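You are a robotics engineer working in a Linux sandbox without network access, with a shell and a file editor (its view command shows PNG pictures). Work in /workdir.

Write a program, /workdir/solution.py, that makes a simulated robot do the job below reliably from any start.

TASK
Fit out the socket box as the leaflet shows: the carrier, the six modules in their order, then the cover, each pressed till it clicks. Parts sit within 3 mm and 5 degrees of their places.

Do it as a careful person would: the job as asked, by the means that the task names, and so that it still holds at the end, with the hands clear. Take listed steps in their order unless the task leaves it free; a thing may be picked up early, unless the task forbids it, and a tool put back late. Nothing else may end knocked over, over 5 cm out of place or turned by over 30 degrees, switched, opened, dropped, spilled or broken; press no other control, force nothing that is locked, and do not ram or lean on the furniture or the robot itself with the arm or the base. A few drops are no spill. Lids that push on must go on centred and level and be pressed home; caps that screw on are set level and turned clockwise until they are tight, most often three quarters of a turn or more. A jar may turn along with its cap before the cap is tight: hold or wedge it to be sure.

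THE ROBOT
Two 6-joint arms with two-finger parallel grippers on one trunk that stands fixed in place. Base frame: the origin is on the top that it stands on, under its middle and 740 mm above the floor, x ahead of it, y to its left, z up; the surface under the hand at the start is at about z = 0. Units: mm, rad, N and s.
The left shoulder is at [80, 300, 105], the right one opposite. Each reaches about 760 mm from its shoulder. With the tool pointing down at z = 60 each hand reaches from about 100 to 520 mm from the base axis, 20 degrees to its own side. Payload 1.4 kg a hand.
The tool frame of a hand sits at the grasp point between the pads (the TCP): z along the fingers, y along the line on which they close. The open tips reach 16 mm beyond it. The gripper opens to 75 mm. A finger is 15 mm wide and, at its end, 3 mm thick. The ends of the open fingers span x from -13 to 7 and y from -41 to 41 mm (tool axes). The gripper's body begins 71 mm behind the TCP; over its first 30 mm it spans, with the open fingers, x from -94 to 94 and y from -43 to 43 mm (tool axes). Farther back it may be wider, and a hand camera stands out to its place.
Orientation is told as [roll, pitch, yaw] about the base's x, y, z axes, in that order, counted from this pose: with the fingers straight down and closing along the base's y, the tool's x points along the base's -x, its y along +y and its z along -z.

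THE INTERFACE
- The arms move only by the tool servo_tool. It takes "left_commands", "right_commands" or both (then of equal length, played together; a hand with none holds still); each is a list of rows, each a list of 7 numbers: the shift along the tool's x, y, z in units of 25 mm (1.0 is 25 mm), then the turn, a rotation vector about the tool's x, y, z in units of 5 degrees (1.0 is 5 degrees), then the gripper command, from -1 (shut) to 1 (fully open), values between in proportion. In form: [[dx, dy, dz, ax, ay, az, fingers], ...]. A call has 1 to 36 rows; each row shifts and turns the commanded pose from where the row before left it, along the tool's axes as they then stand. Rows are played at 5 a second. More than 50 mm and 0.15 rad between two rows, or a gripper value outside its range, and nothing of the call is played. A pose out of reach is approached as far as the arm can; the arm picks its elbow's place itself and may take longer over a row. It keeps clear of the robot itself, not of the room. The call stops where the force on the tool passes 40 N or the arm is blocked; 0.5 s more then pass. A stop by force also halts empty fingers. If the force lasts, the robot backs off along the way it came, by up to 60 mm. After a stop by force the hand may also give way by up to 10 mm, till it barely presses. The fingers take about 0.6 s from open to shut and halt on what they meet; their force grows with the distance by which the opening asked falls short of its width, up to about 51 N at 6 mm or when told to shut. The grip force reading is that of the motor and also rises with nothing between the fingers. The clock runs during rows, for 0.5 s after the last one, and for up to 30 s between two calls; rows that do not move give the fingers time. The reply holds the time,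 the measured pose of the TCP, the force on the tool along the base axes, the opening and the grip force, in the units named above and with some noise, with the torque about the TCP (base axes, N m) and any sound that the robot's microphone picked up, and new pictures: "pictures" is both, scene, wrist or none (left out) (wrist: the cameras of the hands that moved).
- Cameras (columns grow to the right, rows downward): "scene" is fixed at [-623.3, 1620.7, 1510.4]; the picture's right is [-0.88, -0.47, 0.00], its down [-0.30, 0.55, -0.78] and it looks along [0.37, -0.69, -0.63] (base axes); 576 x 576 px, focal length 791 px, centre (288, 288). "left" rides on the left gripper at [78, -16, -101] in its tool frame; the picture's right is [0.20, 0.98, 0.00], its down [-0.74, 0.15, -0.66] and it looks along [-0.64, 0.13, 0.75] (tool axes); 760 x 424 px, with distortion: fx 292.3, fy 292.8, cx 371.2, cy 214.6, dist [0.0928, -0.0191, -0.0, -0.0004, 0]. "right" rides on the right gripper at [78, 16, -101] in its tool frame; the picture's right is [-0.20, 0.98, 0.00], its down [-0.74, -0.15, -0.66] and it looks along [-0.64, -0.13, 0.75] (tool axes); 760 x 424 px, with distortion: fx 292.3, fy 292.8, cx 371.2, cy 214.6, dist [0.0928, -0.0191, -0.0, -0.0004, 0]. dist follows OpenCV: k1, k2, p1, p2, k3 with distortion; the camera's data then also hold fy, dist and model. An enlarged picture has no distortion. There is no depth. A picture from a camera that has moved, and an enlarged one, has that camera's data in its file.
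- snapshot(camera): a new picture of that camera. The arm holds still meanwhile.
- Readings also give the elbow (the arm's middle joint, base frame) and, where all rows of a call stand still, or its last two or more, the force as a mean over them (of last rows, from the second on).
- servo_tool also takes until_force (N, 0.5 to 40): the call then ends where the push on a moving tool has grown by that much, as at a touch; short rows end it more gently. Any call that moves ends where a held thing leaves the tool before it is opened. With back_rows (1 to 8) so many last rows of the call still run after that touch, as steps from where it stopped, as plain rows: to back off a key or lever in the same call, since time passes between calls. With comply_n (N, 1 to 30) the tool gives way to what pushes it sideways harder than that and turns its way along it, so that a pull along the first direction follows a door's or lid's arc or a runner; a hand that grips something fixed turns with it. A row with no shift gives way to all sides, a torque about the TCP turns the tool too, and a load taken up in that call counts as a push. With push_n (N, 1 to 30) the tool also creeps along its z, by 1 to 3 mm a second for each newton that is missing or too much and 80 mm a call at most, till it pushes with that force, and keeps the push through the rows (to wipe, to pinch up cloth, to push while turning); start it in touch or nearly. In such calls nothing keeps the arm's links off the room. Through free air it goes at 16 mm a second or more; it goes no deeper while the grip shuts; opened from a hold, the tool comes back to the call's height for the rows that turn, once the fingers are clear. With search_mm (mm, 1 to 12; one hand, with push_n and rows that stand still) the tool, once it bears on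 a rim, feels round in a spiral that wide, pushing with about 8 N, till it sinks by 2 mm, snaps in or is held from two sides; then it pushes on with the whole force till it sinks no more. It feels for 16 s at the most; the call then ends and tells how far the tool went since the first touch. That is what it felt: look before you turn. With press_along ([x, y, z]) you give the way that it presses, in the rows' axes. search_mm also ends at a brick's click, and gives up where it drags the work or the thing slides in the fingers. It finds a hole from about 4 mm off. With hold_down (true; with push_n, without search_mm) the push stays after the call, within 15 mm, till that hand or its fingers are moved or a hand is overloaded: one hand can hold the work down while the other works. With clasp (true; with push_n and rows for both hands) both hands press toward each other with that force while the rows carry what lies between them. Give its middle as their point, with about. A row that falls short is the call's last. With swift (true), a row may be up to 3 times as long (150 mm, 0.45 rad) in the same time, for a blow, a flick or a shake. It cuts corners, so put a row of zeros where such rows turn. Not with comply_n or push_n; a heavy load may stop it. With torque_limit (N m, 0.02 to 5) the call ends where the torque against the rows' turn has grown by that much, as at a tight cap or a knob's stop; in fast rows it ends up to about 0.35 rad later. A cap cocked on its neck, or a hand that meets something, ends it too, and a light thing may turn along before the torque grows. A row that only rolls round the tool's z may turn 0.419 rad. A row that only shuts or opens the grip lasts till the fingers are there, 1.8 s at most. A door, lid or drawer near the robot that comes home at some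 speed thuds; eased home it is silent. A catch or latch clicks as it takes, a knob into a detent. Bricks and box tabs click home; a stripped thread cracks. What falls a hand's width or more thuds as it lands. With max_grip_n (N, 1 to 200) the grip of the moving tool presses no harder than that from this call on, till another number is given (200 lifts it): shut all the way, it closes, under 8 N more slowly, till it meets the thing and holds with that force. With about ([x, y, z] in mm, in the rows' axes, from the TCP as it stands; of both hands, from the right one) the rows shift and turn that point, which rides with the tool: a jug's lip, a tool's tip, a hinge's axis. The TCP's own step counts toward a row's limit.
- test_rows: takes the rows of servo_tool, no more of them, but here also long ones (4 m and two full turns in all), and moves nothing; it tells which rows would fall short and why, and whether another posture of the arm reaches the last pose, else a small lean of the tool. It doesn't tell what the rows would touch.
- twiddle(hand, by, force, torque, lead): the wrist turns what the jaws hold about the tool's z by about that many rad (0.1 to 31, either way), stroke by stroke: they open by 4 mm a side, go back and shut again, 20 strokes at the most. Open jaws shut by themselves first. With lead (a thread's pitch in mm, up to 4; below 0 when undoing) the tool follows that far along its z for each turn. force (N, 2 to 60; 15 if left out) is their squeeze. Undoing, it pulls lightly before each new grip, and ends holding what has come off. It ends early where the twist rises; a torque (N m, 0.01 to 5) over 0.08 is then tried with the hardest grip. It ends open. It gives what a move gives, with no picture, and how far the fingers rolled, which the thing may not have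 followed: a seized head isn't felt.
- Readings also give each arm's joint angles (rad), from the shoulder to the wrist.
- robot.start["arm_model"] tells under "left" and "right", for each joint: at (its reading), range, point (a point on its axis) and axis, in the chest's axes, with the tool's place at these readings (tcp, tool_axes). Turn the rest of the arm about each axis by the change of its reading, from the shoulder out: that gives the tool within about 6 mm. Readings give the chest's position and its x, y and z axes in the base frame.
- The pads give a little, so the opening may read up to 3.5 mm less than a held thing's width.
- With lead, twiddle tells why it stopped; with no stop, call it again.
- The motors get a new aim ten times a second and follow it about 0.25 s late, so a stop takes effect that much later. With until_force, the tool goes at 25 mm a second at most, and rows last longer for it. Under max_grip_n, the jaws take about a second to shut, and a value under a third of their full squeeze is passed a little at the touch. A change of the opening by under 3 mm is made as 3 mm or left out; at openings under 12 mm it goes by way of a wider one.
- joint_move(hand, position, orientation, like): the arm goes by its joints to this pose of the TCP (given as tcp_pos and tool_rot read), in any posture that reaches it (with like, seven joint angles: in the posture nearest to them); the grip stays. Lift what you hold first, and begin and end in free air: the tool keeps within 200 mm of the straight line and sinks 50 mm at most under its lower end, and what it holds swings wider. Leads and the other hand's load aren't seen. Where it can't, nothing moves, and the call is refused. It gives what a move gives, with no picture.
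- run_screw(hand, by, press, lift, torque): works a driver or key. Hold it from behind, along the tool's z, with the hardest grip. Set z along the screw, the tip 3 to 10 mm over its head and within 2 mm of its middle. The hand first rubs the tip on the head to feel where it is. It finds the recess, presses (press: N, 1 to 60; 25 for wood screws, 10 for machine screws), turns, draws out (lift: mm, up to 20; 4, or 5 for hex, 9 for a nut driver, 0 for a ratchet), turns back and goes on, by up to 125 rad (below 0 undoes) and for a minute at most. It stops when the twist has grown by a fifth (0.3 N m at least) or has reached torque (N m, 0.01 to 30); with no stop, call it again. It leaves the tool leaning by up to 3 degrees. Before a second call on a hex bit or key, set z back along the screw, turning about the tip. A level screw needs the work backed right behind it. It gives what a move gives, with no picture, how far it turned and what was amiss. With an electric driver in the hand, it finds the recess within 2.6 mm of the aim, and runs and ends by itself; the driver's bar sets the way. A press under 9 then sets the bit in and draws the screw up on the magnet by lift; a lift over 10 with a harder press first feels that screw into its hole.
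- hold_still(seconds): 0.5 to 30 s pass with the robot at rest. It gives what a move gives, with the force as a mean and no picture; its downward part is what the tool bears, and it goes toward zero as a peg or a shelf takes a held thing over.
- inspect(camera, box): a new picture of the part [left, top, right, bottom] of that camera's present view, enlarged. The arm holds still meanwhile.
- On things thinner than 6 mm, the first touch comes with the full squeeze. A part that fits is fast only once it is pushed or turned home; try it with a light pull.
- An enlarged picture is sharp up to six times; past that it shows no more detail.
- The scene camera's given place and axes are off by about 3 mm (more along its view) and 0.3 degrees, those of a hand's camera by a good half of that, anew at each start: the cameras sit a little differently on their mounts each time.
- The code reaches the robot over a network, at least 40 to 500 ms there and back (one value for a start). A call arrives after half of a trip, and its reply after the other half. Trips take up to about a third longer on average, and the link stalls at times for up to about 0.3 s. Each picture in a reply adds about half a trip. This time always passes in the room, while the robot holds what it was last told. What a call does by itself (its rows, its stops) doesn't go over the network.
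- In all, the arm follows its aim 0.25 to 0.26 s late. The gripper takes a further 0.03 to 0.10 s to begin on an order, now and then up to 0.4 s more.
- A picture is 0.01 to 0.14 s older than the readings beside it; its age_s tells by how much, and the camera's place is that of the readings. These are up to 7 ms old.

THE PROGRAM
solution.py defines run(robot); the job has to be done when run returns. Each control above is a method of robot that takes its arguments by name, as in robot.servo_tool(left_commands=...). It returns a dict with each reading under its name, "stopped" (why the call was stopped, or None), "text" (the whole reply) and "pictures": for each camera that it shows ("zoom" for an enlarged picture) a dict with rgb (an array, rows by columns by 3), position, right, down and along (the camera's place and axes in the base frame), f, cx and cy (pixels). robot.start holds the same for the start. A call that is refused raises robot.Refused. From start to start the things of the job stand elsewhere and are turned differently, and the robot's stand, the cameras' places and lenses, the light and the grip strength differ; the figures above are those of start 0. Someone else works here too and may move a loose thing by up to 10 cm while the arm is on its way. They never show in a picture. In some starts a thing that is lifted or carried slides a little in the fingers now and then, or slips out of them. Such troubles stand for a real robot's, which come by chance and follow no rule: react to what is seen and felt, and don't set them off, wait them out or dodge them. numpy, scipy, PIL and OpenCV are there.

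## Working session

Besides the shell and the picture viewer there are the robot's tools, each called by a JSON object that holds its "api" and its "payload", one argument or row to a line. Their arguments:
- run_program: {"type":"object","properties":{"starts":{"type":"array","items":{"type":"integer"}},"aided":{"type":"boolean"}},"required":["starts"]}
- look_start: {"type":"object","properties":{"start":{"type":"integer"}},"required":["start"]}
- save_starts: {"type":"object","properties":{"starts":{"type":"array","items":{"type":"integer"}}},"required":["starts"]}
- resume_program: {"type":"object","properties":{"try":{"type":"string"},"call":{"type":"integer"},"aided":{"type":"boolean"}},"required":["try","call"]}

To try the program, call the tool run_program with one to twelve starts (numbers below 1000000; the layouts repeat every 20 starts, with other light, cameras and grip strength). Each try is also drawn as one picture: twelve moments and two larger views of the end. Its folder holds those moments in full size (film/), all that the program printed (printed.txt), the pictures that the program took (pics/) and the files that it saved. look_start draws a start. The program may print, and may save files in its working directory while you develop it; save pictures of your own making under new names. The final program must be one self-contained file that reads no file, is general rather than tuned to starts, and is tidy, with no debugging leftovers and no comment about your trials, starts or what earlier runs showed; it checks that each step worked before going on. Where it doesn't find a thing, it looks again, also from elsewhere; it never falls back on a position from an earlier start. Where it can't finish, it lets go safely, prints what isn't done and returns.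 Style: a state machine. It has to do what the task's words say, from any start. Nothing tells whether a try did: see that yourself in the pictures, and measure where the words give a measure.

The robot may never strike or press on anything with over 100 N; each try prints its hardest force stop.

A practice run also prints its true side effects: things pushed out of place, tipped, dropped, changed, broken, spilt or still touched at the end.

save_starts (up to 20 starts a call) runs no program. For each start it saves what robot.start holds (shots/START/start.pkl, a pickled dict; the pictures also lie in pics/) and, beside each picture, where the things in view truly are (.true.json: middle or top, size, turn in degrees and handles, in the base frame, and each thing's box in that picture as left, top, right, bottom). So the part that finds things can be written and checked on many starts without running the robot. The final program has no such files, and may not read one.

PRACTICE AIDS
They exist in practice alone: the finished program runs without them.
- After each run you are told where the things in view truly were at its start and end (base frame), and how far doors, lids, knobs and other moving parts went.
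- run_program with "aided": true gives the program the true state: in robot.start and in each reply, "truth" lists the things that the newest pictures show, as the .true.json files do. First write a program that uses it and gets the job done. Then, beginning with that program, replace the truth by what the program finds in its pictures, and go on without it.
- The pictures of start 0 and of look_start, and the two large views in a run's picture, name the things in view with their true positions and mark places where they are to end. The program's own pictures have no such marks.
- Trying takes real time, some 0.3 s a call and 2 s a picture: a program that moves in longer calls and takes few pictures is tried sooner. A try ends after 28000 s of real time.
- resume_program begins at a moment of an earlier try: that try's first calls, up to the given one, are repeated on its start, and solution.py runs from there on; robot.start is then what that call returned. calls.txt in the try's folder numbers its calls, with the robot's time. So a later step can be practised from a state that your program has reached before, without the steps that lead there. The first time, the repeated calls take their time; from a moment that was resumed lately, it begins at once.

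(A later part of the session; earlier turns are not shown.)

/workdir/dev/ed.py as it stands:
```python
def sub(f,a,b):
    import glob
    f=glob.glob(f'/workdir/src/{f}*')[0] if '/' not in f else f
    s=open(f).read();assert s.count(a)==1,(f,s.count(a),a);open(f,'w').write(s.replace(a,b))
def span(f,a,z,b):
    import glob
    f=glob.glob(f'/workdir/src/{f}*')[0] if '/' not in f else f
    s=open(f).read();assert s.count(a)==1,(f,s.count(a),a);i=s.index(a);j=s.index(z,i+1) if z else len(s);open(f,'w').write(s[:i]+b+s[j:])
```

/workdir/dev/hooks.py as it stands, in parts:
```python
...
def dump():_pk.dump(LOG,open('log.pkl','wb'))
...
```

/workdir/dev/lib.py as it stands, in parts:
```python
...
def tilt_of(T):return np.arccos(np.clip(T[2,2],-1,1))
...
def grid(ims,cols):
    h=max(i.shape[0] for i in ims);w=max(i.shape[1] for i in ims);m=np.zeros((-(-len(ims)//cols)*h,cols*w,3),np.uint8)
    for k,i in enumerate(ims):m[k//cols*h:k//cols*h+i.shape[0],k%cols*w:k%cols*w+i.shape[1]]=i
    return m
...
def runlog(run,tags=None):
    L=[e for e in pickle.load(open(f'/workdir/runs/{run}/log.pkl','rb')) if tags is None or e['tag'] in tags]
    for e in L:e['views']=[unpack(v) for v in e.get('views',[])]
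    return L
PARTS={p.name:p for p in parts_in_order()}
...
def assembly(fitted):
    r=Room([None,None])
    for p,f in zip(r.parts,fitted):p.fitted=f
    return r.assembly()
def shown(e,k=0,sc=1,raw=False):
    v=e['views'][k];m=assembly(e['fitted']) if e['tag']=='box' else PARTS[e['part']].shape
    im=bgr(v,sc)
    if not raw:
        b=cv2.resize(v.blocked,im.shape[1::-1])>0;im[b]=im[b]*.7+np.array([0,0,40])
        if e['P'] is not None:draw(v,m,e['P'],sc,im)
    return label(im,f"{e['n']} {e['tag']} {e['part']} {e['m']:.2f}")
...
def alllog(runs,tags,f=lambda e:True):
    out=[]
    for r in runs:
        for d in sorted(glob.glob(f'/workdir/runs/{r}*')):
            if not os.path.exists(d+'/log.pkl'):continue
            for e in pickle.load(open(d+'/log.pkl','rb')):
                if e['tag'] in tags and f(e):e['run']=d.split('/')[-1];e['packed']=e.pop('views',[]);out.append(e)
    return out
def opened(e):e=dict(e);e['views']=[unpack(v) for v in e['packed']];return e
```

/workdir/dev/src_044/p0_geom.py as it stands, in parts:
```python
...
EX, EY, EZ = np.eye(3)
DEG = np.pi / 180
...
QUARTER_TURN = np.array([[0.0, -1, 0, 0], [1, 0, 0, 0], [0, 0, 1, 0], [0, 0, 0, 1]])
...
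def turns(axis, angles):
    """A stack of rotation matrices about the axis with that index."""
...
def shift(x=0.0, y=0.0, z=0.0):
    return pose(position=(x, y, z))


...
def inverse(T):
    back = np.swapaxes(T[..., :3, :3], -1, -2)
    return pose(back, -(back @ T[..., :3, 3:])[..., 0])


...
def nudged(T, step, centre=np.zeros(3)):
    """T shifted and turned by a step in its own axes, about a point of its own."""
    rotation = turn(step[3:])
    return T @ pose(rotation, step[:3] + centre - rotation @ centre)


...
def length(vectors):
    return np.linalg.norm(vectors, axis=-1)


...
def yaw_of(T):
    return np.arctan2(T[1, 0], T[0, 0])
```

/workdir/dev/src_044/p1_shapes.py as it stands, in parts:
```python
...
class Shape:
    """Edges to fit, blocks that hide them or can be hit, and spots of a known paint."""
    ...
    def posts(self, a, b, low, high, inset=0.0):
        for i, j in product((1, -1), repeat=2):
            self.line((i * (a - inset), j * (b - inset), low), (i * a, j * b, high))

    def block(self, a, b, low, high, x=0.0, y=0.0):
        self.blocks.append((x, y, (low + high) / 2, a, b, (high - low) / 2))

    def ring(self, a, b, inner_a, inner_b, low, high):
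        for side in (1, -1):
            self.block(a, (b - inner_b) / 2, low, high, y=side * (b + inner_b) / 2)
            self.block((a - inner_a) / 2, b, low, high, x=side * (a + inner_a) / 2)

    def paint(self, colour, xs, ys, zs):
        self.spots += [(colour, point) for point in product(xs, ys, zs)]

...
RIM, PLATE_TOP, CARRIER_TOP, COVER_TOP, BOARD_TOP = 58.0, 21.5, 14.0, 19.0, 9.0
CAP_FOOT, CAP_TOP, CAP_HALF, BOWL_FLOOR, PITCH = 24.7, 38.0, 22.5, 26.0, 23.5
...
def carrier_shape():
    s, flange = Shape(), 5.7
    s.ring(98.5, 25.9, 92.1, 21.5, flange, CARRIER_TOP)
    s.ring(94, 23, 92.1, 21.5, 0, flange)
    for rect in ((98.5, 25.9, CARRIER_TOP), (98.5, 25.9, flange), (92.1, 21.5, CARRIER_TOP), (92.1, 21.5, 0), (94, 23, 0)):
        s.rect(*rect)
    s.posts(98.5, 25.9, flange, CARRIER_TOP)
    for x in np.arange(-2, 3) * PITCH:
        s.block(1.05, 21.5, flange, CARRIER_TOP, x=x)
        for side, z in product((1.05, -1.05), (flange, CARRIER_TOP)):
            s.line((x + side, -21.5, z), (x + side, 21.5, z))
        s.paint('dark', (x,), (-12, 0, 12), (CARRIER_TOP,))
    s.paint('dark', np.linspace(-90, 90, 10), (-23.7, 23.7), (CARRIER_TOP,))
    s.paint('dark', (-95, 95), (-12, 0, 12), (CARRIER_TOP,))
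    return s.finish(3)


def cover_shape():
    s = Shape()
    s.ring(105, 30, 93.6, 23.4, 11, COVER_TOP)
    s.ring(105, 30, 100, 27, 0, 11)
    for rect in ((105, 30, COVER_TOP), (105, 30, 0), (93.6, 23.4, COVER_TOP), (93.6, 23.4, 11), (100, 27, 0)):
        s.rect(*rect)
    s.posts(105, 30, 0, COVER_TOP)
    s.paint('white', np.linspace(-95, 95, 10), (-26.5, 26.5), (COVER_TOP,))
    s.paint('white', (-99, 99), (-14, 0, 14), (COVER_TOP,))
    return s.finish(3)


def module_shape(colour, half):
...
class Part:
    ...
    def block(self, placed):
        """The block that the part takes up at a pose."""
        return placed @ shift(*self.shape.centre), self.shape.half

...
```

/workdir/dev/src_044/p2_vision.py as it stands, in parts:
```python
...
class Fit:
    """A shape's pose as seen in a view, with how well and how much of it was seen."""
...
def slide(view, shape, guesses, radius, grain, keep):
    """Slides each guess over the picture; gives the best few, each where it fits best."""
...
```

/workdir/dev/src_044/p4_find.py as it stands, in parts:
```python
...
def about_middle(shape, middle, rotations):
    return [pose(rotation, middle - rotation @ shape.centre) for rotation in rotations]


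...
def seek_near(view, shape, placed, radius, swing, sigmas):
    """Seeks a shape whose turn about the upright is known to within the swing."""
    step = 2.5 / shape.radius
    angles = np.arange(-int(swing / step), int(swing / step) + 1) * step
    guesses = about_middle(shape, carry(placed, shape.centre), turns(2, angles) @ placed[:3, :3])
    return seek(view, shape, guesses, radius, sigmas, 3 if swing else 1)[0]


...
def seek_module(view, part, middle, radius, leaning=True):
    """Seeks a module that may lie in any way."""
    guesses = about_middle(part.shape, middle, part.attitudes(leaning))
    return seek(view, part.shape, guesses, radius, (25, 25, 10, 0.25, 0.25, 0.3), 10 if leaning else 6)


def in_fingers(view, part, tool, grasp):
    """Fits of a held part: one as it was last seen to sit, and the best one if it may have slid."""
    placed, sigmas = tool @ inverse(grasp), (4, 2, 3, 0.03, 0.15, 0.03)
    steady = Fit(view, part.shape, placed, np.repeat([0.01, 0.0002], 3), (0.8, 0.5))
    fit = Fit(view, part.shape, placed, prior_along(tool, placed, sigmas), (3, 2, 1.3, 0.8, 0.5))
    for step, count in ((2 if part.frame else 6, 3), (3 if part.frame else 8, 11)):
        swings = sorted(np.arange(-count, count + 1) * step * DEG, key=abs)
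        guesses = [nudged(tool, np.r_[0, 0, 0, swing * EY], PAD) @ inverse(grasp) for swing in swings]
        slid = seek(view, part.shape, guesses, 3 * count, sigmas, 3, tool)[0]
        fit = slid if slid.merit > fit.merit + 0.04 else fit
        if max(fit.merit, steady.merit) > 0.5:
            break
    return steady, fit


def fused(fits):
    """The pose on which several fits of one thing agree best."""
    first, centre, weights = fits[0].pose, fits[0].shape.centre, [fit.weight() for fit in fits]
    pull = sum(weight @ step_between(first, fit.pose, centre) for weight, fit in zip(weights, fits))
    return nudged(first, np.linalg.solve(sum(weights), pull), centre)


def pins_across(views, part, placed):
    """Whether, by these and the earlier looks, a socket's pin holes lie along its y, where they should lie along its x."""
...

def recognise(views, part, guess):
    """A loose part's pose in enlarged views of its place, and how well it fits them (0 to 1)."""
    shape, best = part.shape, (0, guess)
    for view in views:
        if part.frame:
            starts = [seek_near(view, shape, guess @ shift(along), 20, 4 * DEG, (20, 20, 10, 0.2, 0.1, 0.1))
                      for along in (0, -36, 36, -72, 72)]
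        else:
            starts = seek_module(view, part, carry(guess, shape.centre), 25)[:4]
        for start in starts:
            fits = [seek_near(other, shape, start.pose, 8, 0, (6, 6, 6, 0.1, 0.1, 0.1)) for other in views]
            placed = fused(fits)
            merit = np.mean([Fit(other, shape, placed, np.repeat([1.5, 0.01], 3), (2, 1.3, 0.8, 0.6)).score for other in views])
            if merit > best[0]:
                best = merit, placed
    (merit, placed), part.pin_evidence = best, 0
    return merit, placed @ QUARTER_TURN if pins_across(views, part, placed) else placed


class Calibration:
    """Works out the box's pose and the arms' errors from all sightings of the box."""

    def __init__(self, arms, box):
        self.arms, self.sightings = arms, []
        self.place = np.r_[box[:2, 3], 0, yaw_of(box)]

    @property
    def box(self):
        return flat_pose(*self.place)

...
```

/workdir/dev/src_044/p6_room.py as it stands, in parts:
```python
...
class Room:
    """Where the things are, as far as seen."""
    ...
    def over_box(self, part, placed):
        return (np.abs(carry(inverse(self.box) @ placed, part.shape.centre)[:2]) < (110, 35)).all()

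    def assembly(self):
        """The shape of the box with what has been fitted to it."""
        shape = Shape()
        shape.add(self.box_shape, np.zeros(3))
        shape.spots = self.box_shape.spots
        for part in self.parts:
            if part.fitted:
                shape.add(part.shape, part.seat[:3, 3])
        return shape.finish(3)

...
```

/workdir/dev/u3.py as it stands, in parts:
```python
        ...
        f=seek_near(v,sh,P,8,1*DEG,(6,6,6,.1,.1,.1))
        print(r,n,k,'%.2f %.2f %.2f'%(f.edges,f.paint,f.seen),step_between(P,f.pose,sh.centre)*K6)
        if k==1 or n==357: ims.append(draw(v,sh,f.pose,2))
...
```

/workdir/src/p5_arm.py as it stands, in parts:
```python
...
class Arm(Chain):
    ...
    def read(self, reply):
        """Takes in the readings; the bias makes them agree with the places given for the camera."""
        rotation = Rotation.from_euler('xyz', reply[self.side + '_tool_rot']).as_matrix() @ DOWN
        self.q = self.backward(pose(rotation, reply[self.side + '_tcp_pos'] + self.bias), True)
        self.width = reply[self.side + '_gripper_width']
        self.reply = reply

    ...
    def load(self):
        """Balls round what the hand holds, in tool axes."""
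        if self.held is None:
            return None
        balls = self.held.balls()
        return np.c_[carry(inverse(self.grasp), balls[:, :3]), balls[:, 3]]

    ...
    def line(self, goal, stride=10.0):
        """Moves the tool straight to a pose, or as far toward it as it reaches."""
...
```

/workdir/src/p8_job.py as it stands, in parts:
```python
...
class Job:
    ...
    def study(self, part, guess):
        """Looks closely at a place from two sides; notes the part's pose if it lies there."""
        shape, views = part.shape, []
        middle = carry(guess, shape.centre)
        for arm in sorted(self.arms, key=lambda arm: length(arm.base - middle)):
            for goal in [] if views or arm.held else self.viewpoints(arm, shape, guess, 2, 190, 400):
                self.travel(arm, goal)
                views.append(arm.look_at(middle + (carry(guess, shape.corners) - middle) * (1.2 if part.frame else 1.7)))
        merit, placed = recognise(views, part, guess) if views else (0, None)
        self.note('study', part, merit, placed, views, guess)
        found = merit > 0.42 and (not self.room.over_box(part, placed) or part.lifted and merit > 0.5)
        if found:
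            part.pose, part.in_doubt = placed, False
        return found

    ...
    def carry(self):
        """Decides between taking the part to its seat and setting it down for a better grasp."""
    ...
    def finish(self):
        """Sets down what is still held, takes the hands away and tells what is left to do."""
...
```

View /workdir/pics/a.png

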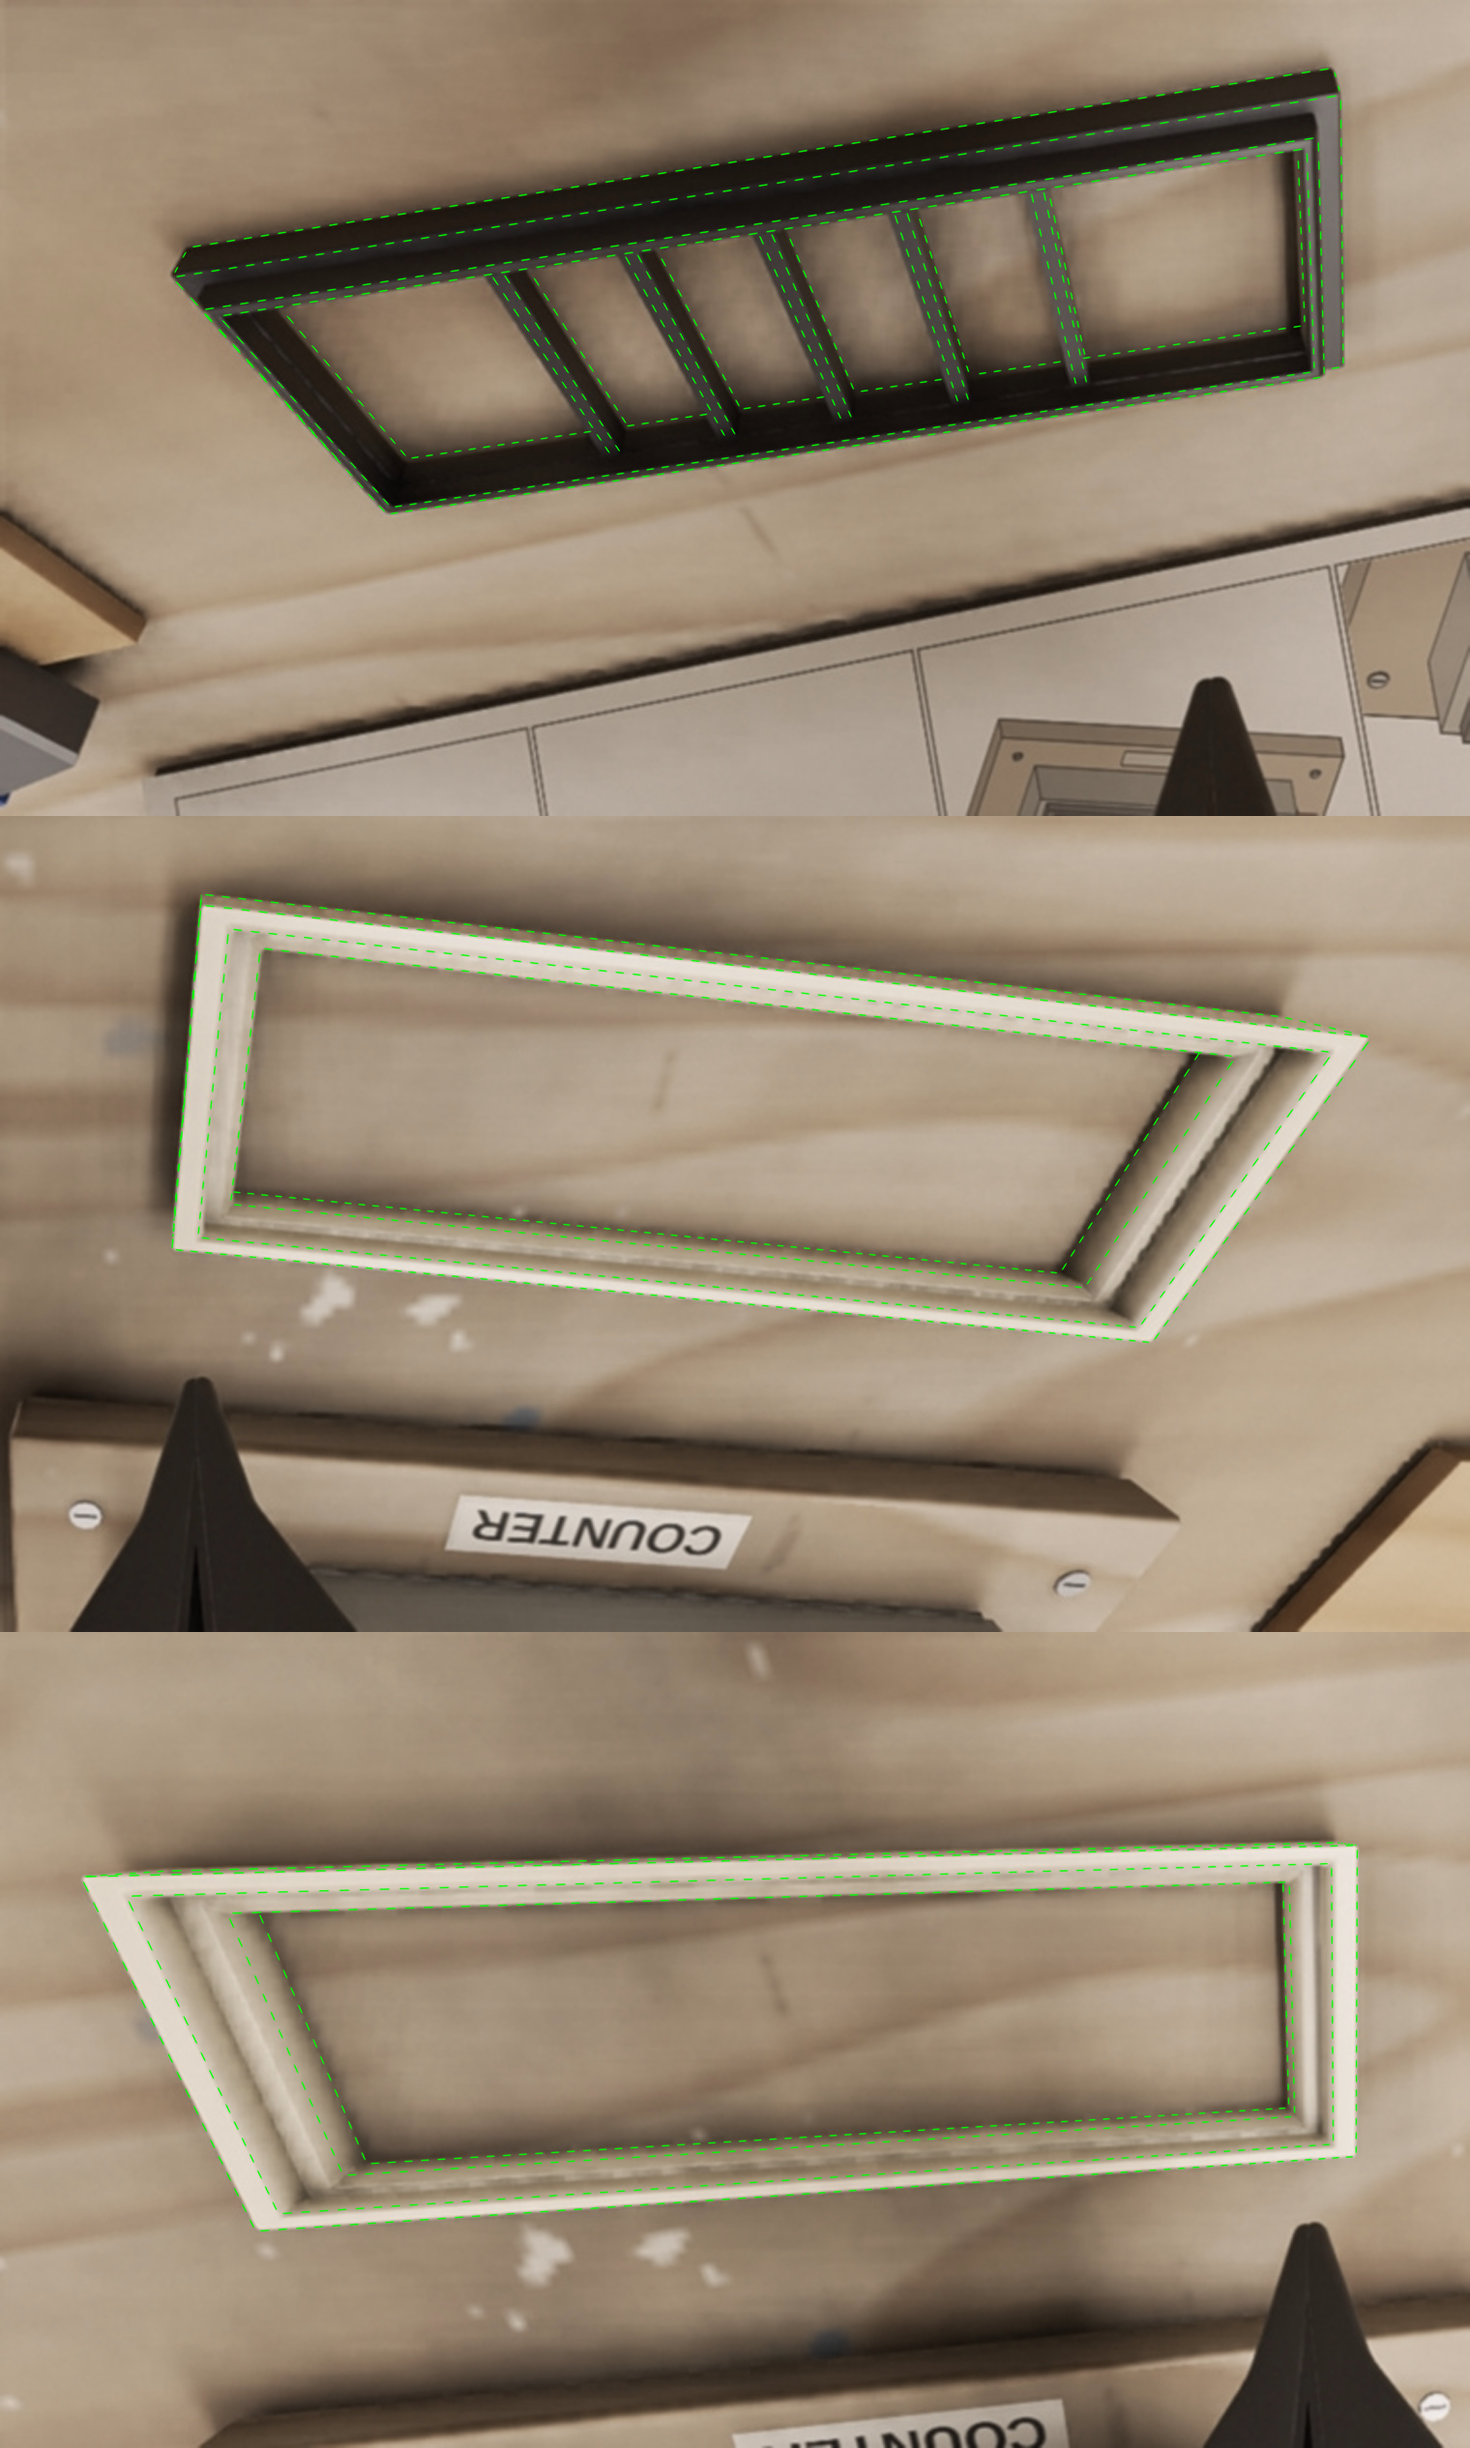

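```bash
cd /workdir && cat > dev/u4.py <<'EOF'
exec(open('/workdir/dev/lib.py').read())
def car(rb=1.05,rt=1.05,flange=5.7,sa=94,sb=23,ia=92.1,ib=21.5,foot=1,rz=5.7):
    s=Shape()
    s.ring(98.5, 25.9, 92.1, 21.5, flange, CARRIER_TOP)
    s.ring(sa, sb, max(ia,92.1), max(ib,21.5), 0, flange)
    for rect in ((98.5, 25.9, CARRIER_TOP), (98.5, 25.9, flange), (92.1, 21.5, CARRIER_TOP), (ia, ib, 0), (sa, sb, 0))+(((sa,sb,flange),) if foot else ()):
        s.rect(*rect)
    s.posts(98.5, 25.9, flange, CARRIER_TOP)
    for x in np.arange(-2, 3) * PITCH:
        s.block(min(rb,rt), 21.5, rz, CARRIER_TOP, x=x)
        for side in (1,-1):
            for w,z in((rb,rz),(rt,CARRIER_TOP)): s.line((x + side*w, -21.5, z), (x + side*w, 21.5, z))
    return s.finish(3)
def cov(a=100,b=27,z=11,ia=93.6,ib=23.4,a2=100,b2=27,z2=11,foot=1):
    s = Shape()
    s.ring(105, 30, 93.6, 23.4, z, COVER_TOP)
    s.ring(105, 30, max(a,a2), max(b,b2), 0, z)
    for rect in ((105, 30, COVER_TOP), (105, 30, 0), (93.6, 23.4, COVER_TOP), (ia, ib, z), (a, b, 0))+(((a2,b2,z2),) if foot else ()):
        s.rect(*rect)
    s.posts(105, 30, 0, COVER_TOP)
    return s.finish(3)
for name,make,D in(('carrier',car,dict(rb=1.05,rt=1.05,sa=94,sb=23,ia=92.1,ib=21.5,rz=5.7)),('cover',cov,dict(a=100,b=27,z=11,a2=100,b2=27,z2=10.9))):
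    sh=PARTS[name].shape
    def near(e,up):
        t=e['truth'][name]
        return e['part']==name and e['P'] is not None and (t['tilt']<2 and e['m']>.6 if up else t['tilt']>176) and length(carry(e['P'],sh.centre)-t['centre'])<15
    obs={}
    for up in(0,1):
        obs[up]=[]
        for e in alllog(['046'],['study'],lambda e:near(e,up))[::1 if not up else 2][:12]:
            e=opened(e);t=e['truth'][name]
            P=about_middle(sh,np.array(t['centre'],float),[turns(2,t['yaw']*DEG)@turns(0,np.pi*(1-up))])[0]
            for v in e['views']:
                f=seek_near(v,sh,P,8,1*DEG,(6,6,6,.1,.1,.1))
                if f.edges>.5:obs[up].append((v,f.pose))
    sc=lambda m,up:np.mean([Fit(v,m,P,(2,2,2,.02,.02,.02),(1,.6),False).edges for v,P in obs[up]])
    print(name,len(obs[0]),len(obs[1]),'base',sc(sh,0),sc(sh,1),'foot',sc(make(**D),0),sc(make(**D),1))
    for it in range(2):
        for k in D:
            vals=D[k]+np.array([-1.5,-.8,-.4,0,.4,.8,1.5])*(2 if 'z' in k and not it else 1)/(1+it)
            r=[sc(make(**{**D,k:x}),0) for x in vals];D[k]=round(vals[np.argmax(r)],2)
        print(D,sc(make(**D),0),sc(make(**D),1))
EOF
time python3 dev/u4.py
```

```text
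carrier 24 12 base 0.6668556750804564 0.7620241261085599 foot 0.6477059922446665 0.7620241261085599
{'rb': np.float64(1.85), 'rt': np.float64(1.05), 'sa': np.float64(93.6), 'sb': np.float64(22.6), 'ia': np.float64(91.3), 'ib': np.float64(22.3), 'rz': np.float64(5.7)} 0.712079931096857 0.751786139508657
{'rb': np.float64(1.85), 'rt': np.float64(1.25), 'sa': np.float64(92.85), 'sb': np.float64(22.6), 'ia': np.float64(91.5), 'ib': np.float64(22.3), 'rz': np.float64(6.1)} 0.7161819737981624 0.7459374840608707
cover 23 20 base 0.6669548010105941 0.7789833351366064 foot 0.6516398175343009 0.7789833351366064
{'a': np.float64(100.4), 'b': np.float64(27.8), 'z': np.float64(10.2), 'a2': np.float64(98.5), 'b2': np.float64(25.5), 'z2': np.float64(10.9)} 0.6894285361582951 0.7880737239920711
{'a': np.float64(100.4), 'b': np.float64(27.6), 'z': np.float64(10.6), 'a2': np.float64(97.75), 'b2': np.float64(24.75), 'z2': np.float64(10.9)} 0.7004937911904868 0.7957748796702779
real	0m47.852s
user	0m47.662s
sys	0m0.184s
```

```bash
cd /workdir && python3 - <<'EOF'
exec(open('/workdir/dev/ed.py').read())
sub('p1',"""        s.paint('dark', (x,), (-12, 0, 12), (CARRIER_TOP,))
    s.paint('dark', np.linspace(-90, 90, 10), (-23.7, 23.7), (CARRIER_TOP,))
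""","""        s.paint('dark', (x,), (-12, 0, 12), (flange, CARRIER_TOP))
    s.paint('dark', np.linspace(-90, 90, 10), (-23.7, 23.7), (CARRIER_TOP,))
    s.paint('dark', np.linspace(-90, 90, 10), (-22.5, 22.5), (0,))
""")
sub('p1',"""    s.paint('white', (-99, 99), (-14, 0, 14), (COVER_TOP,))
""","""    s.paint('white', (-99, 99), (-14, 0, 14), (COVER_TOP,))
    s.paint('white', np.linspace(-95, 95, 10), (-28.5, 28.5), (0,))
    s.paint('white', (-102.5, 102.5), (-14, 0, 14), (0,))
""")
sub('p4',"""def in_fingers(""",'''def seek_frame(view, shape, placed):
    """Seeks a frame that may lean, stand on its edge or lie upside down, and at any height."""
    eye, middle, fits = view.camera[:3, 3], carry(placed, shape.centre), []
    rolls = (0, 20, -20, 40, -40, 60, -60, 90, -90, 140, -140, 160, -160, 180)
    yaws, pitches, rolls = np.array(list(product(range(-9, 10, 3), range(-16, 17, 8), rolls))).T * DEG
    rotations = turns(2, yaw_of(placed) + yaws) @ turns(1, pitches) @ turns(0, rolls)
    for height in (10, 30, 55):
        centre = eye + (middle - eye) * (eye[2] - height) / (eye[2] - middle[2])
        for start in slide(view, shape, about_middle(shape, centre, rotations), 45, 2.0, 5):
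            fits.append(Fit(view, shape, start, (20, 20, 15, 0.2, 0.15, 0.1), (7, 5, 4, 3, 2, 1.5, 1, 0.5)))
    return sorted(fits, key=lambda fit: -fit.score)


def in_fingers(''')
sub('p4',"""                      for along in (0, -36, 36, -72, 72)]
""","""                      for along in (0, -36, 36, -72, 72)] + (seek_frame(view, shape, guess)[:4] if part.lifted else [])
""")
EOF
cat > dev/u5.py <<'EOF'
exec(open('/workdir/dev/lib.py').read())
half=int(sys.argv[1])
E=alllog(['046'],['study'],lambda e:e['part'] in('carrier','cover') and e['packed'])
def key(e):
    t=e['truth'][e['part']];d=length((carry(e['guess'],PARTS[e['part']].shape.centre)-t['centre'])[:2])
    return e['run'],e['part'],tuple(np.round(np.array(t['centre'])/15)),int(d//45) if d<90 else 2 if length((carry(inverse(e['box']),carry(e['guess'],PARTS[e['part']].shape.centre)))[:2])<90 else 3
G={}
for e in E:G.setdefault(key(e),[]).append(e)
S=[e for k,g in G.items() for e in g[:(3 if k[3]<2 else 2 if k[3]==2 else 0)]]
out=[]
for e in S[half::2]:
    e=opened(e);part=PARTS[e['part']];part.lifted=True;t=e['truth'][e['part']]
    for v in e['views']:v.screens=[(assembly(e['fitted']),e['box'])]
    t0=time.time();m,P=recognise(e['views'],part,e['guess'])
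    out.append(dict(run=e['run'],n=e['n'],part=e['part'],old=e['m'],m=m,P=P,t=t,guess=e['guess'],dt=time.time()-t0,box=e['box']))
pickle.dump(out,open(f'/tmp/u5_{half}.pkl','wb'))
EOF
cat > dev/u6.py <<'EOF'
exec(open('/workdir/dev/lib.py').read())
R=sorted(pickle.load(open('/tmp/u5_0.pkl','rb'))+pickle.load(open('/tmp/u5_1.pkl','rb')),key=lambda e:(e['run'],e['part'],e['n']))
print(len(R),np.mean([e['dt'] for e in R]));good=[];far=[]
for e in R:
    sh=PARTS[e['part']].shape;t=e['t'];c=carry(e['P'],sh.centre);ok=length(c-t['centre'])<7 and abs(tilt_of(e['P'])/DEG-t['tilt'])<6
    g=carry(e['guess'],sh.centre)-t['centre'];gy=(yaw_of(e['guess'])/DEG-t['yaw']+90)%180-90
    if ok and t['tilt']<15:good.append((e['old'],e['m']))
    elif not ok and length(g[:2])>90 and e['m']<.42:far.append(e['m'])
    else:print(e['run'][9:],e['n'],e['part'],'OK ' if ok else '-- ',f"{e['old']:.2f}>{e['m']:.2f} tilt {tilt_of(e['P'])/DEG:.0f}/{t['tilt']} guess",np.round(g),f'{gy:.0f}','' if ok else np.round(c-t['centre']),'low %.0f'%carry(e['P'],sh.corners)[:,2].min())
print('upright',len(good),np.sort(np.array(good)[:,1]));print('far',len(far),max(far))
EOF
(python3 dev/u5.py 0 & python3 dev/u5.py 1; wait); python3 dev/u6.py
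```

```text
Traceback (most recent call last):
  File "/workdir/dev/u5.py", line 3, in <module>
    E=alllog(['046'],['study'],lambda e:e['part'] in('carrier','cover') and e['packed'])
  File "<string>", line 110, in alllog
  File "/workdir/dev/u5.py", line 3, in <lambda>
    E=alllog(['046'],['study'],lambda e:e['part'] in('carrier','cover') and e['packed'])
                                                                            ~^^^^^^^^^^
Traceback (most recent call last):
KeyError: 'packed'
  File "/workdir/dev/u5.py", line 3, in <module>
    E=alllog(['046'],['study'],lambda e:e['part'] in('carrier','cover') and e['packed'])
  File "<string>", line 110, in alllog
  File "/workdir/dev/u5.py", line 3, in <lambda>
    E=alllog(['046'],['study'],lambda e:e['part'] in('carrier','cover') and e['packed'])
                                                                            ~^^^^^^^^^^
KeyError: 'packed'
Traceback (most recent call last):
  File "/workdir/dev/u6.py", line 2, in <module>
    R=sorted(pickle.load(open('/tmp/u5_0.pkl','rb'))+pickle.load(open('/tmp/u5_1.pkl','rb')),key=lambda e:(e['run'],e['part'],e['n']))
                         ~~~~^^^^^^^^^^^^^^^^^^^^^^
FileNotFoundError: [Errno 2] No such file or directory: '/tmp/u5_0.pkl'
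```

```bash
cd /workdir && sed -i "s/and e\['packed'\])/and e['views'])/" dev/u5.py && time (python3 dev/u5.py 0 & python3 dev/u5.py 1; wait); python3 dev/u6.py
```

```text
109 6.56682588419783
12 898 carrier --  0.35>0.38 tilt 21/34 guess [ -5. -11.   7.] 1 [ 0. -2.  3.] low 5
12 904 carrier --  0.24>0.40 tilt 55/34 guess [-15. -27.  25.] 3 [  8. -46.  40.] low 32
12 924 carrier --  0.47>0.41 tilt 12/34 guess [24. -5. -7.] -2 [-0. -4. -8.] low -6
12 350 cover --  0.25>0.34 tilt 92/40 guess [-30.  37.  22.] -9 [-21.  52. -25.] low -14
12 355 cover --  0.24>0.42 tilt 53/40 guess [ 12.  44. -32.] -10 [-18.  48.  -4.] low 15
12 360 cover --  0.27>0.31 tilt 174/40 guess [ -2.  42. -11.] -9 [-17.  39.  -8.] low 28
12 366 cover --  0.17>0.42 tilt 62/40 guess [ 23.  -2. -40.] 0 [-0.  5. -4.] low 14
12 372 cover --  0.24>0.27 tilt 60/40 guess [ -0.  63. -18.] -9 [-7. 57. -5.] low -15
12 377 cover --  0.22>0.31 tilt 87/40 guess [  1.  -2. -20.] -0 [-59. -32.  30.] low 44
14 184 cover OK  0.36>0.74 tilt 177/177 guess [-1. -3.  2.] -1  low 0
14 202 cover OK  0.26>0.76 tilt 177/177 guess [  7. -52.  61.] -0  low 0
14 206 cover OK  0.19>0.71 tilt 177/177 guess [-20. -32.  61.] 1  low 1
14 274 cover OK  0.43>0.58 tilt 177/177 guess [-1. -3.  2.] -1  low 1
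14 353 cover --  0.27>0.39 tilt 80/177 guess [53. 61. 28.] 1 [38. 62. 30.] low 11
14 360 cover --  0.23>0.58 tilt 62/177 guess [29. 35. -7.] 3 [18. 28. 32.] low -11
14 571 cover --  0.34>0.45 tilt 2/170 guess [ 52. 104.  48.] 3 [60. 97. 35.] low 36
14 583 cover OK  0.31>0.48 tilt 171/170 guess [  1. -10.   7.] 0  low -5
14 725 cover --  0.23>0.41 tilt 101/170 guess [53. 69. 15.] 3 [50. 84. 32.] low 14
17 253 carrier --  0.53>0.61 tilt 174/180 guess [-0. -4. -2.] 2 [-2. -1.  1.] low -3
17 265 carrier --  0.56>0.56 tilt 14/180 guess [-1. -0. -6.] 0 [ 2.  0. -9.] low -16
17 269 carrier OK  0.59>0.63 tilt 179/180 guess [ 2.  0. -9.] 1  low 0
17 357 cover OK  0.48>0.59 tilt 179/180 guess [-1. -4. -0.] 0  low -0
17 370 cover OK  0.34>0.60 tilt 180/180 guess [ -0.   2. -11.] 0  low 1
17 413 cover OK  0.32>0.52 tilt 179/180 guess [  1.  19. -12.] 0  low 0
17 500 cover --  0.27>0.54 tilt 1/180 guess [152. -18.  11.] 1 [133. -10.  40.] low 39
17 583 cover --  0.22>0.31 tilt 91/180 guess [ 69. -10.  65.] 1 [ 92. -15.   6.] low -24
19 376 carrier --  0.66>0.65 tilt 3/0 guess [  8. -16. -14.] 0 [-22.  10.  -1.] low 50
3 675 carrier OK  0.35>0.62 tilt 178/180 guess [-15.  11.  20.] -2  low -2
3 679 carrier OK  0.51>0.63 tilt 176/180 guess [-2.  0.  2.] 0  low -4
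3 720 carrier OK  0.54>0.57 tilt 179/180 guess [ 1.  2. -1.] 0  low -1
3 185 cover --  0.46>0.44 tilt 3/0 guess [  3.  15. -13.] 1 [-5.  2. -9.] low 48
3 300 cover OK  0.45>0.67 tilt 180/180 guess [1. 2. 2.] -0  low -0
3 308 cover OK  0.44>0.69 tilt 179/180 guess [-1.  1.  1.] 0  low -0
3 318 cover OK  0.41>0.65 tilt 179/180 guess [-3.  0. -1.] 0  low -0
5 176 cover --  0.41>0.43 tilt 3/22 guess [-174.  -92.   30.] -82 [-176.  -86.   34.] low 40
5 180 cover OK  0.30>0.67 tilt 22/22 guess [-5. -1. -2.] 3  low -0
5 184 cover OK  0.29>0.64 tilt 22/22 guess [ 28.   3. -15.] 2  low -0
5 188 cover --  0.37>0.55 tilt 9/22 guess [-171. -100.    8.] -83 [-175.  -89.   29.] low 34
5 269 cover OK  0.38>0.65 tilt 22/22 guess [-1. -2.  7.] -1  low -0
5 653 cover OK  0.25>0.71 tilt 24/24 guess [12. -0. -9.] 0  low 0
5 657 cover --  0.46>0.46 tilt 1/24 guess [-18. -82.  20.] 2 [-19. -88.  28.] low 37
5 663 cover --  0.27>0.35 tilt 72/24 guess [-14. -53.  -4.] 0 [ -4. -56. -23.] low -35
5 667 cover --  0.32>0.47 tilt 7/24 guess [ -15. -101.    7.] -0 [-19. -89.  27.] low 32
5 676 cover --  0.33>0.41 tilt 1/24 guess [-31. -78.  50.] -3 [-20. -89.  29.] low 39
5 744 cover OK  0.77>0.76 tilt 24/24 guess [12.  0. -8.] 0  low -1
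5 860 cover --  0.47>0.46 tilt 2/180 guess [ -6. 125.  39.] -1 [ -7. 127.  41.] low 38
5 864 cover OK  0.41>0.61 tilt 179/180 guess [-3. -2. -0.] 1  low -0
5 868 cover --  0.43>0.58 tilt 5/180 guess [-49. 135.  72.] -0 [ -9. 128.  34.] low 24
5 942 cover OK  0.34>0.61 tilt 179/180 guess [-1. -3. -1.] 1  low -0
5 1025 cover OK  0.35>0.59 tilt 180/180 guess [-1. -3. -1.] 1  low -1
9 188 carrier OK  0.36>0.61 tilt 162/162 guess [ 25. -11. -10.] -4  low -0
9 192 carrier OK  0.31>0.56 tilt 162/162 guess [-16.   6. -17.] -5  low 0
9 198 carrier OK  0.31>0.63 tilt 163/162 guess [11. -0. 25.] -2  low 2
9 214 carrier --  0.30>0.42 tilt 64/162 guess [ 51. -26.  28.] -73 [103. -26.  -0.] low 8
9 347 carrier OK  0.52>0.65 tilt 179/180 guess [-5.  6.  1.] 1  low 55
9 402 carrier OK  0.43>0.56 tilt 179/180 guess [ 18.  20. -26.] -3  low 53
9 406 carrier --  0.51>0.52 tilt 3/180 guess [-4.  6.  0.] 0 [-2.  0. -4.] low 53
9 479 carrier --  0.38>0.44 tilt 62/180 guess [ 20.  25. -30.] 2 [ -8.  20. -17.] low 15
9 483 carrier --  0.57>0.49 tilt 10/180 guess [ 18.  -6. -28.] 0 [  1.  -0. -13.] low 39
9 578 carrier OK  0.53>0.65 tilt 179/180 guess [ 2. -6. -2.] -1  low 53
9 595 carrier --  0.55>0.50 tilt 2/180 guess [-1.  4. -1.] 1 [ 2.  1. -6.] low 50
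upright 41 [0.53 0.54 0.55 0.65 0.65 0.66 0.68 0.68 0.68 0.69 0.7  0.7  0.7  0.7  0.72 0.72 0.73 0.73 0.73 0.74 0.74 0.74 0.75 0.75 0.76 0.76 0.77 0.77 0.78 0.78 0.78 0.78 0.79 0.79 0.79 0.79 0.79
 0.8  0.8  0.81 0.84]
far 7 0.4183272647025281
real	6m12.641s
user	11m55.736s
sys	0m0.423s
```

```bash
cd /workdir && cat > dev/u2.py <<'EOF'
exec(open('/workdir/dev/lib.py').read())
want=[('046_start12',366),('046_start12',898),('046_start17',265)]
ims=[]
for r,n in want:
    e=[e for e in runlog(r,['study']) if e['n']==n][0]
    for k in range(2): ims.append(shown(e,k,raw=True))
cv2.imwrite('pics/a.png',grid(ims,2))
EOF
python3 dev/u2.py
```

```text
(no output)
```

View /workdir/pics/a.png

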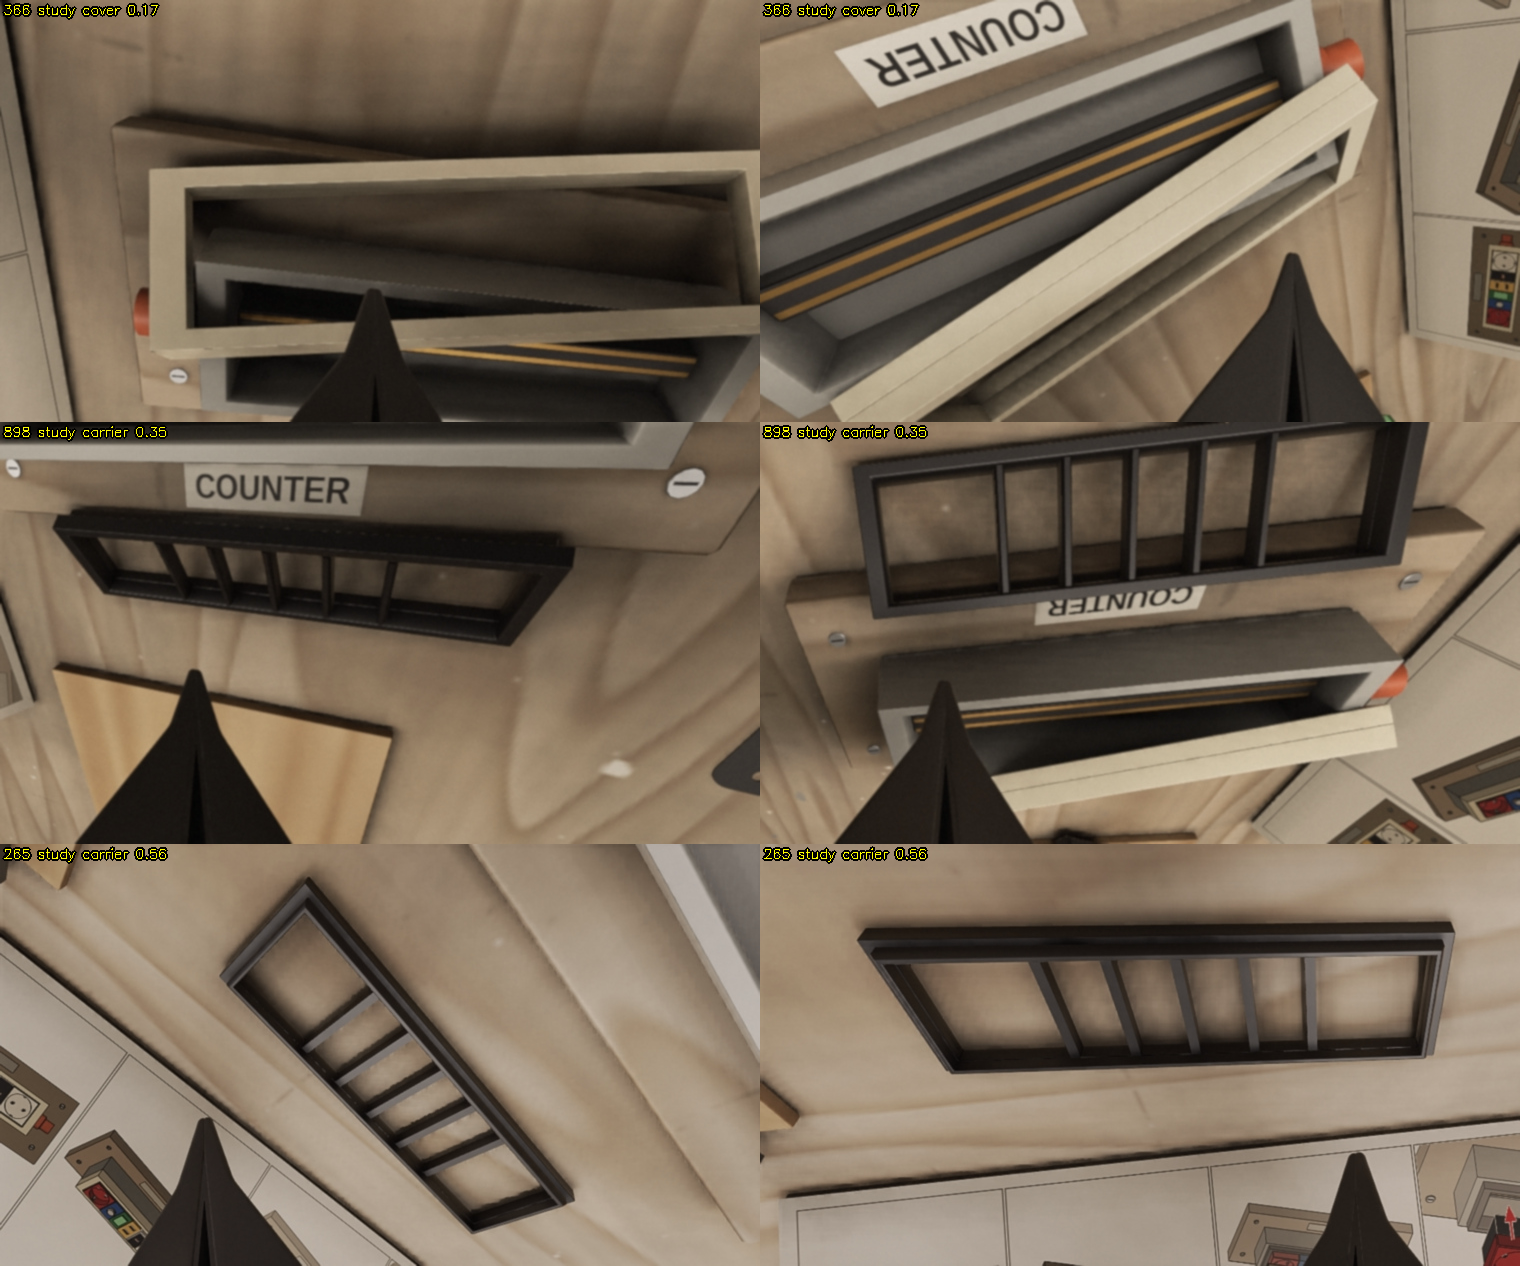

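```bash
cd /workdir && cat > dev/u7.py <<'EOF'
exec(open('/workdir/dev/lib.py').read())
want=[('046_start12',366),('046_start12',377),('046_start12',898),('046_start12',924),('046_start17',265),('046_start9',406),('046_start9',483),('046_start9',595)]
ims=[]
for r,n in want:
    e=[e for e in runlog(r,['study']) if e['n']==n][0]
    part=PARTS[e['part']];sh=part.shape;t=e['truth'][e['part']]
    best=None
    for s in(1,-1):
      for dy in(-4,0,4):
       for pitch in(-8,0,8):
        P=about_middle(sh,np.array(t['centre'],float),[turns(2,(t['yaw']+dy)*DEG)@turns(1,pitch*DEG)@turns(0,s*t['tilt']*DEG)])[0]
        fs=[seek_near(v,sh,P,8,0,(6,6,6,.1,.1,.1)) for v in e['views']]
        Q=fused(fs);gs=[Fit(v,sh,Q,np.repeat([1.5, 0.01], 3), (2, 1.3, 0.8, 0.6)) for v in e['views']]
        m=np.mean([g.score for g in gs])
        if best is None or m>best[0]:best=m,gs,Q
    print(r,n,'%.2f'%best[0],['%.2f %.2f %.2f'%(f.edges,f.paint,f.seen) for f in best[1]],'tilt %.0f'%(tilt_of(best[2])/DEG),best[2][2,:3],carry(best[2],sh.centre)-t['centre'])
EOF
python3 dev/u7.py
```

```text
046_start12 366 0.44 ['0.69 0.40 0.85', '0.66 0.60 0.91'] tilt 41 [0.01 0.66 0.75] [ 0.43 -0.49  0.62]
046_start12 377 0.47 ['0.68 0.50 0.97', '0.74 0.53 1.00'] tilt 40 [0.   0.64 0.77] [ 1.5  -0.59 -0.29]
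046_start12 898 0.70 ['0.65 1.00 1.00', '0.74 1.00 0.95'] tilt 33 [-0.01 -0.55  0.83] [0.56 0.18 0.32]
046_start12 924 0.74 ['0.70 0.98 1.00', '0.79 1.00 0.97'] tilt 33 [ 0.   -0.55  0.84] [ 1.23 -0.74  1.05]
046_start17 265 0.58 ['0.69 0.84 1.00', '0.67 0.73 1.00'] tilt 179 [ 0.01  0.02 -1.  ] [-0.32  0.4   0.05]
046_start9 406 0.55 ['0.53 0.90 1.00', '0.65 0.89 1.00'] tilt 178 [-0.01  0.03 -1.  ] [-0.83 -0.57 -0.56]
046_start9 483 0.58 ['0.60 1.00 0.99', '0.64 0.82 1.00'] tilt 178 [-0.   -0.03 -1.  ] [ 0.23 -0.76 -0.51]
046_start9 595 0.65 ['0.69 0.97 1.00', '0.64 0.98 0.62'] tilt 179 [-0.01 -0.01 -1.  ] [ 1.13  0.42 -1.14]
```

```bash
cd /workdir && python3 - <<'EOF'
exec(open('/workdir/dev/ed.py').read())
span('p4',"def recognise(","class Calibration",'''def recognise(views, part, guess, possible):
    """How well a loose part fits enlarged views of its place (0 to 1), and its pose, which has to be a possible one."""
    shape, starts, tumbled = part.shape, [], part.frame and part.lifted

    def weighed(start):
        placed = fused([seek_near(view, shape, start, 8, 0, (6, 6, 6, 0.1, 0.1, 0.1)) for view in views])
        merit = np.mean([Fit(view, shape, placed, np.repeat([1.5, 0.01], 3), (2, 1.3, 0.8, 0.6)).score for view in views])
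        return merit * possible(placed), placed

    for view in views:
        if part.frame:
            starts += [seek_near(view, shape, guess @ shift(along), 20, 4 * DEG, (20, 20, 10, 0.2, 0.1, 0.1))
                       for along in (0, -36, 36, -72, 72)]
        else:
            starts += seek_module(view, part, carry(guess, shape.centre), 25)[:4]
        starts += seek_frame(view, shape, guess)[:4] if tumbled else []
    found = sorted((weighed(start.pose) for start in starts), key=lambda entry: -entry[0])
    for rank in (2, 1, 0, 0) if tumbled else ():
        rolled = [nudged(found[rank][1], np.r_[0, 0, 0, roll * DEG * EX], shape.centre) for roll in (15, -15, 165, 180, 195)]
        found = sorted(found + [weighed(weighed(start)[1]) for start in rolled], key=lambda entry: -entry[0])
    (merit, placed), part.pin_evidence = found[0], 0
    return merit, placed @ QUARTER_TURN if pins_across(views, part, placed) else placed


''')
sub('p6',"""    def assembly(self):""",'''    def has_room_for(self, part, placed):
        """False where a frame would be sunk in the table or the box."""
        inside = self.over_box(part, placed) and carry(placed, part.shape.centre)[2] < RIM - 3
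        return not part.frame or not inside and carry(placed, part.shape.corners)[:, 2].min() > -8

    def assembly(self):''')
sub('p8',"recognise(views, part, guess) if views","recognise(views, part, guess, lambda at: self.room.has_room_for(part, at)) if views")
EOF
grep -n "recognise(" src/*.py
python3 - <<'EOF'
s=open('/workdir/dev/u5.py').read()
s=s.replace("    for v in e['views']:v.screens=[(assembly(e['fitted']),e['box'])]\n","    room=Room([None,None]);room.box=e['box']\n").replace("e['guess'])\n    out","e['guess'],lambda at:room.has_room_for(part,at))\n    out")
open('/workdir/dev/u5.py','w').write(s)
s=open('/workdir/dev/u6.py').read()
s=s.replace("    elif not ok and length(g[:2])>90 and e['m']<.42","    elif ok:bad.append((e['m']))\n    elif not ok and length(g[:2])>60 and e['m']<.42").replace("good=[];","good=[];bad=[];")+"print('tumbled ok',len(bad),np.sort(bad))\n"
open('/workdir/dev/u6.py','w').write(s)
EOF
time (python3 dev/u5.py 0 & python3 dev/u5.py 1; wait); python3 dev/u6.py
```

```text
src/p4_find.py:275:def recognise(views, part, guess, possible):
src/p8_job.py:147:        merit, placed = recognise(views, part, guess, lambda at: self.room.has_room_for(part, at)) if views else (0, None)
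Still running in the background as job /tmp/bash_jobs.1000/64adc60cffcc (pid 14075).
```

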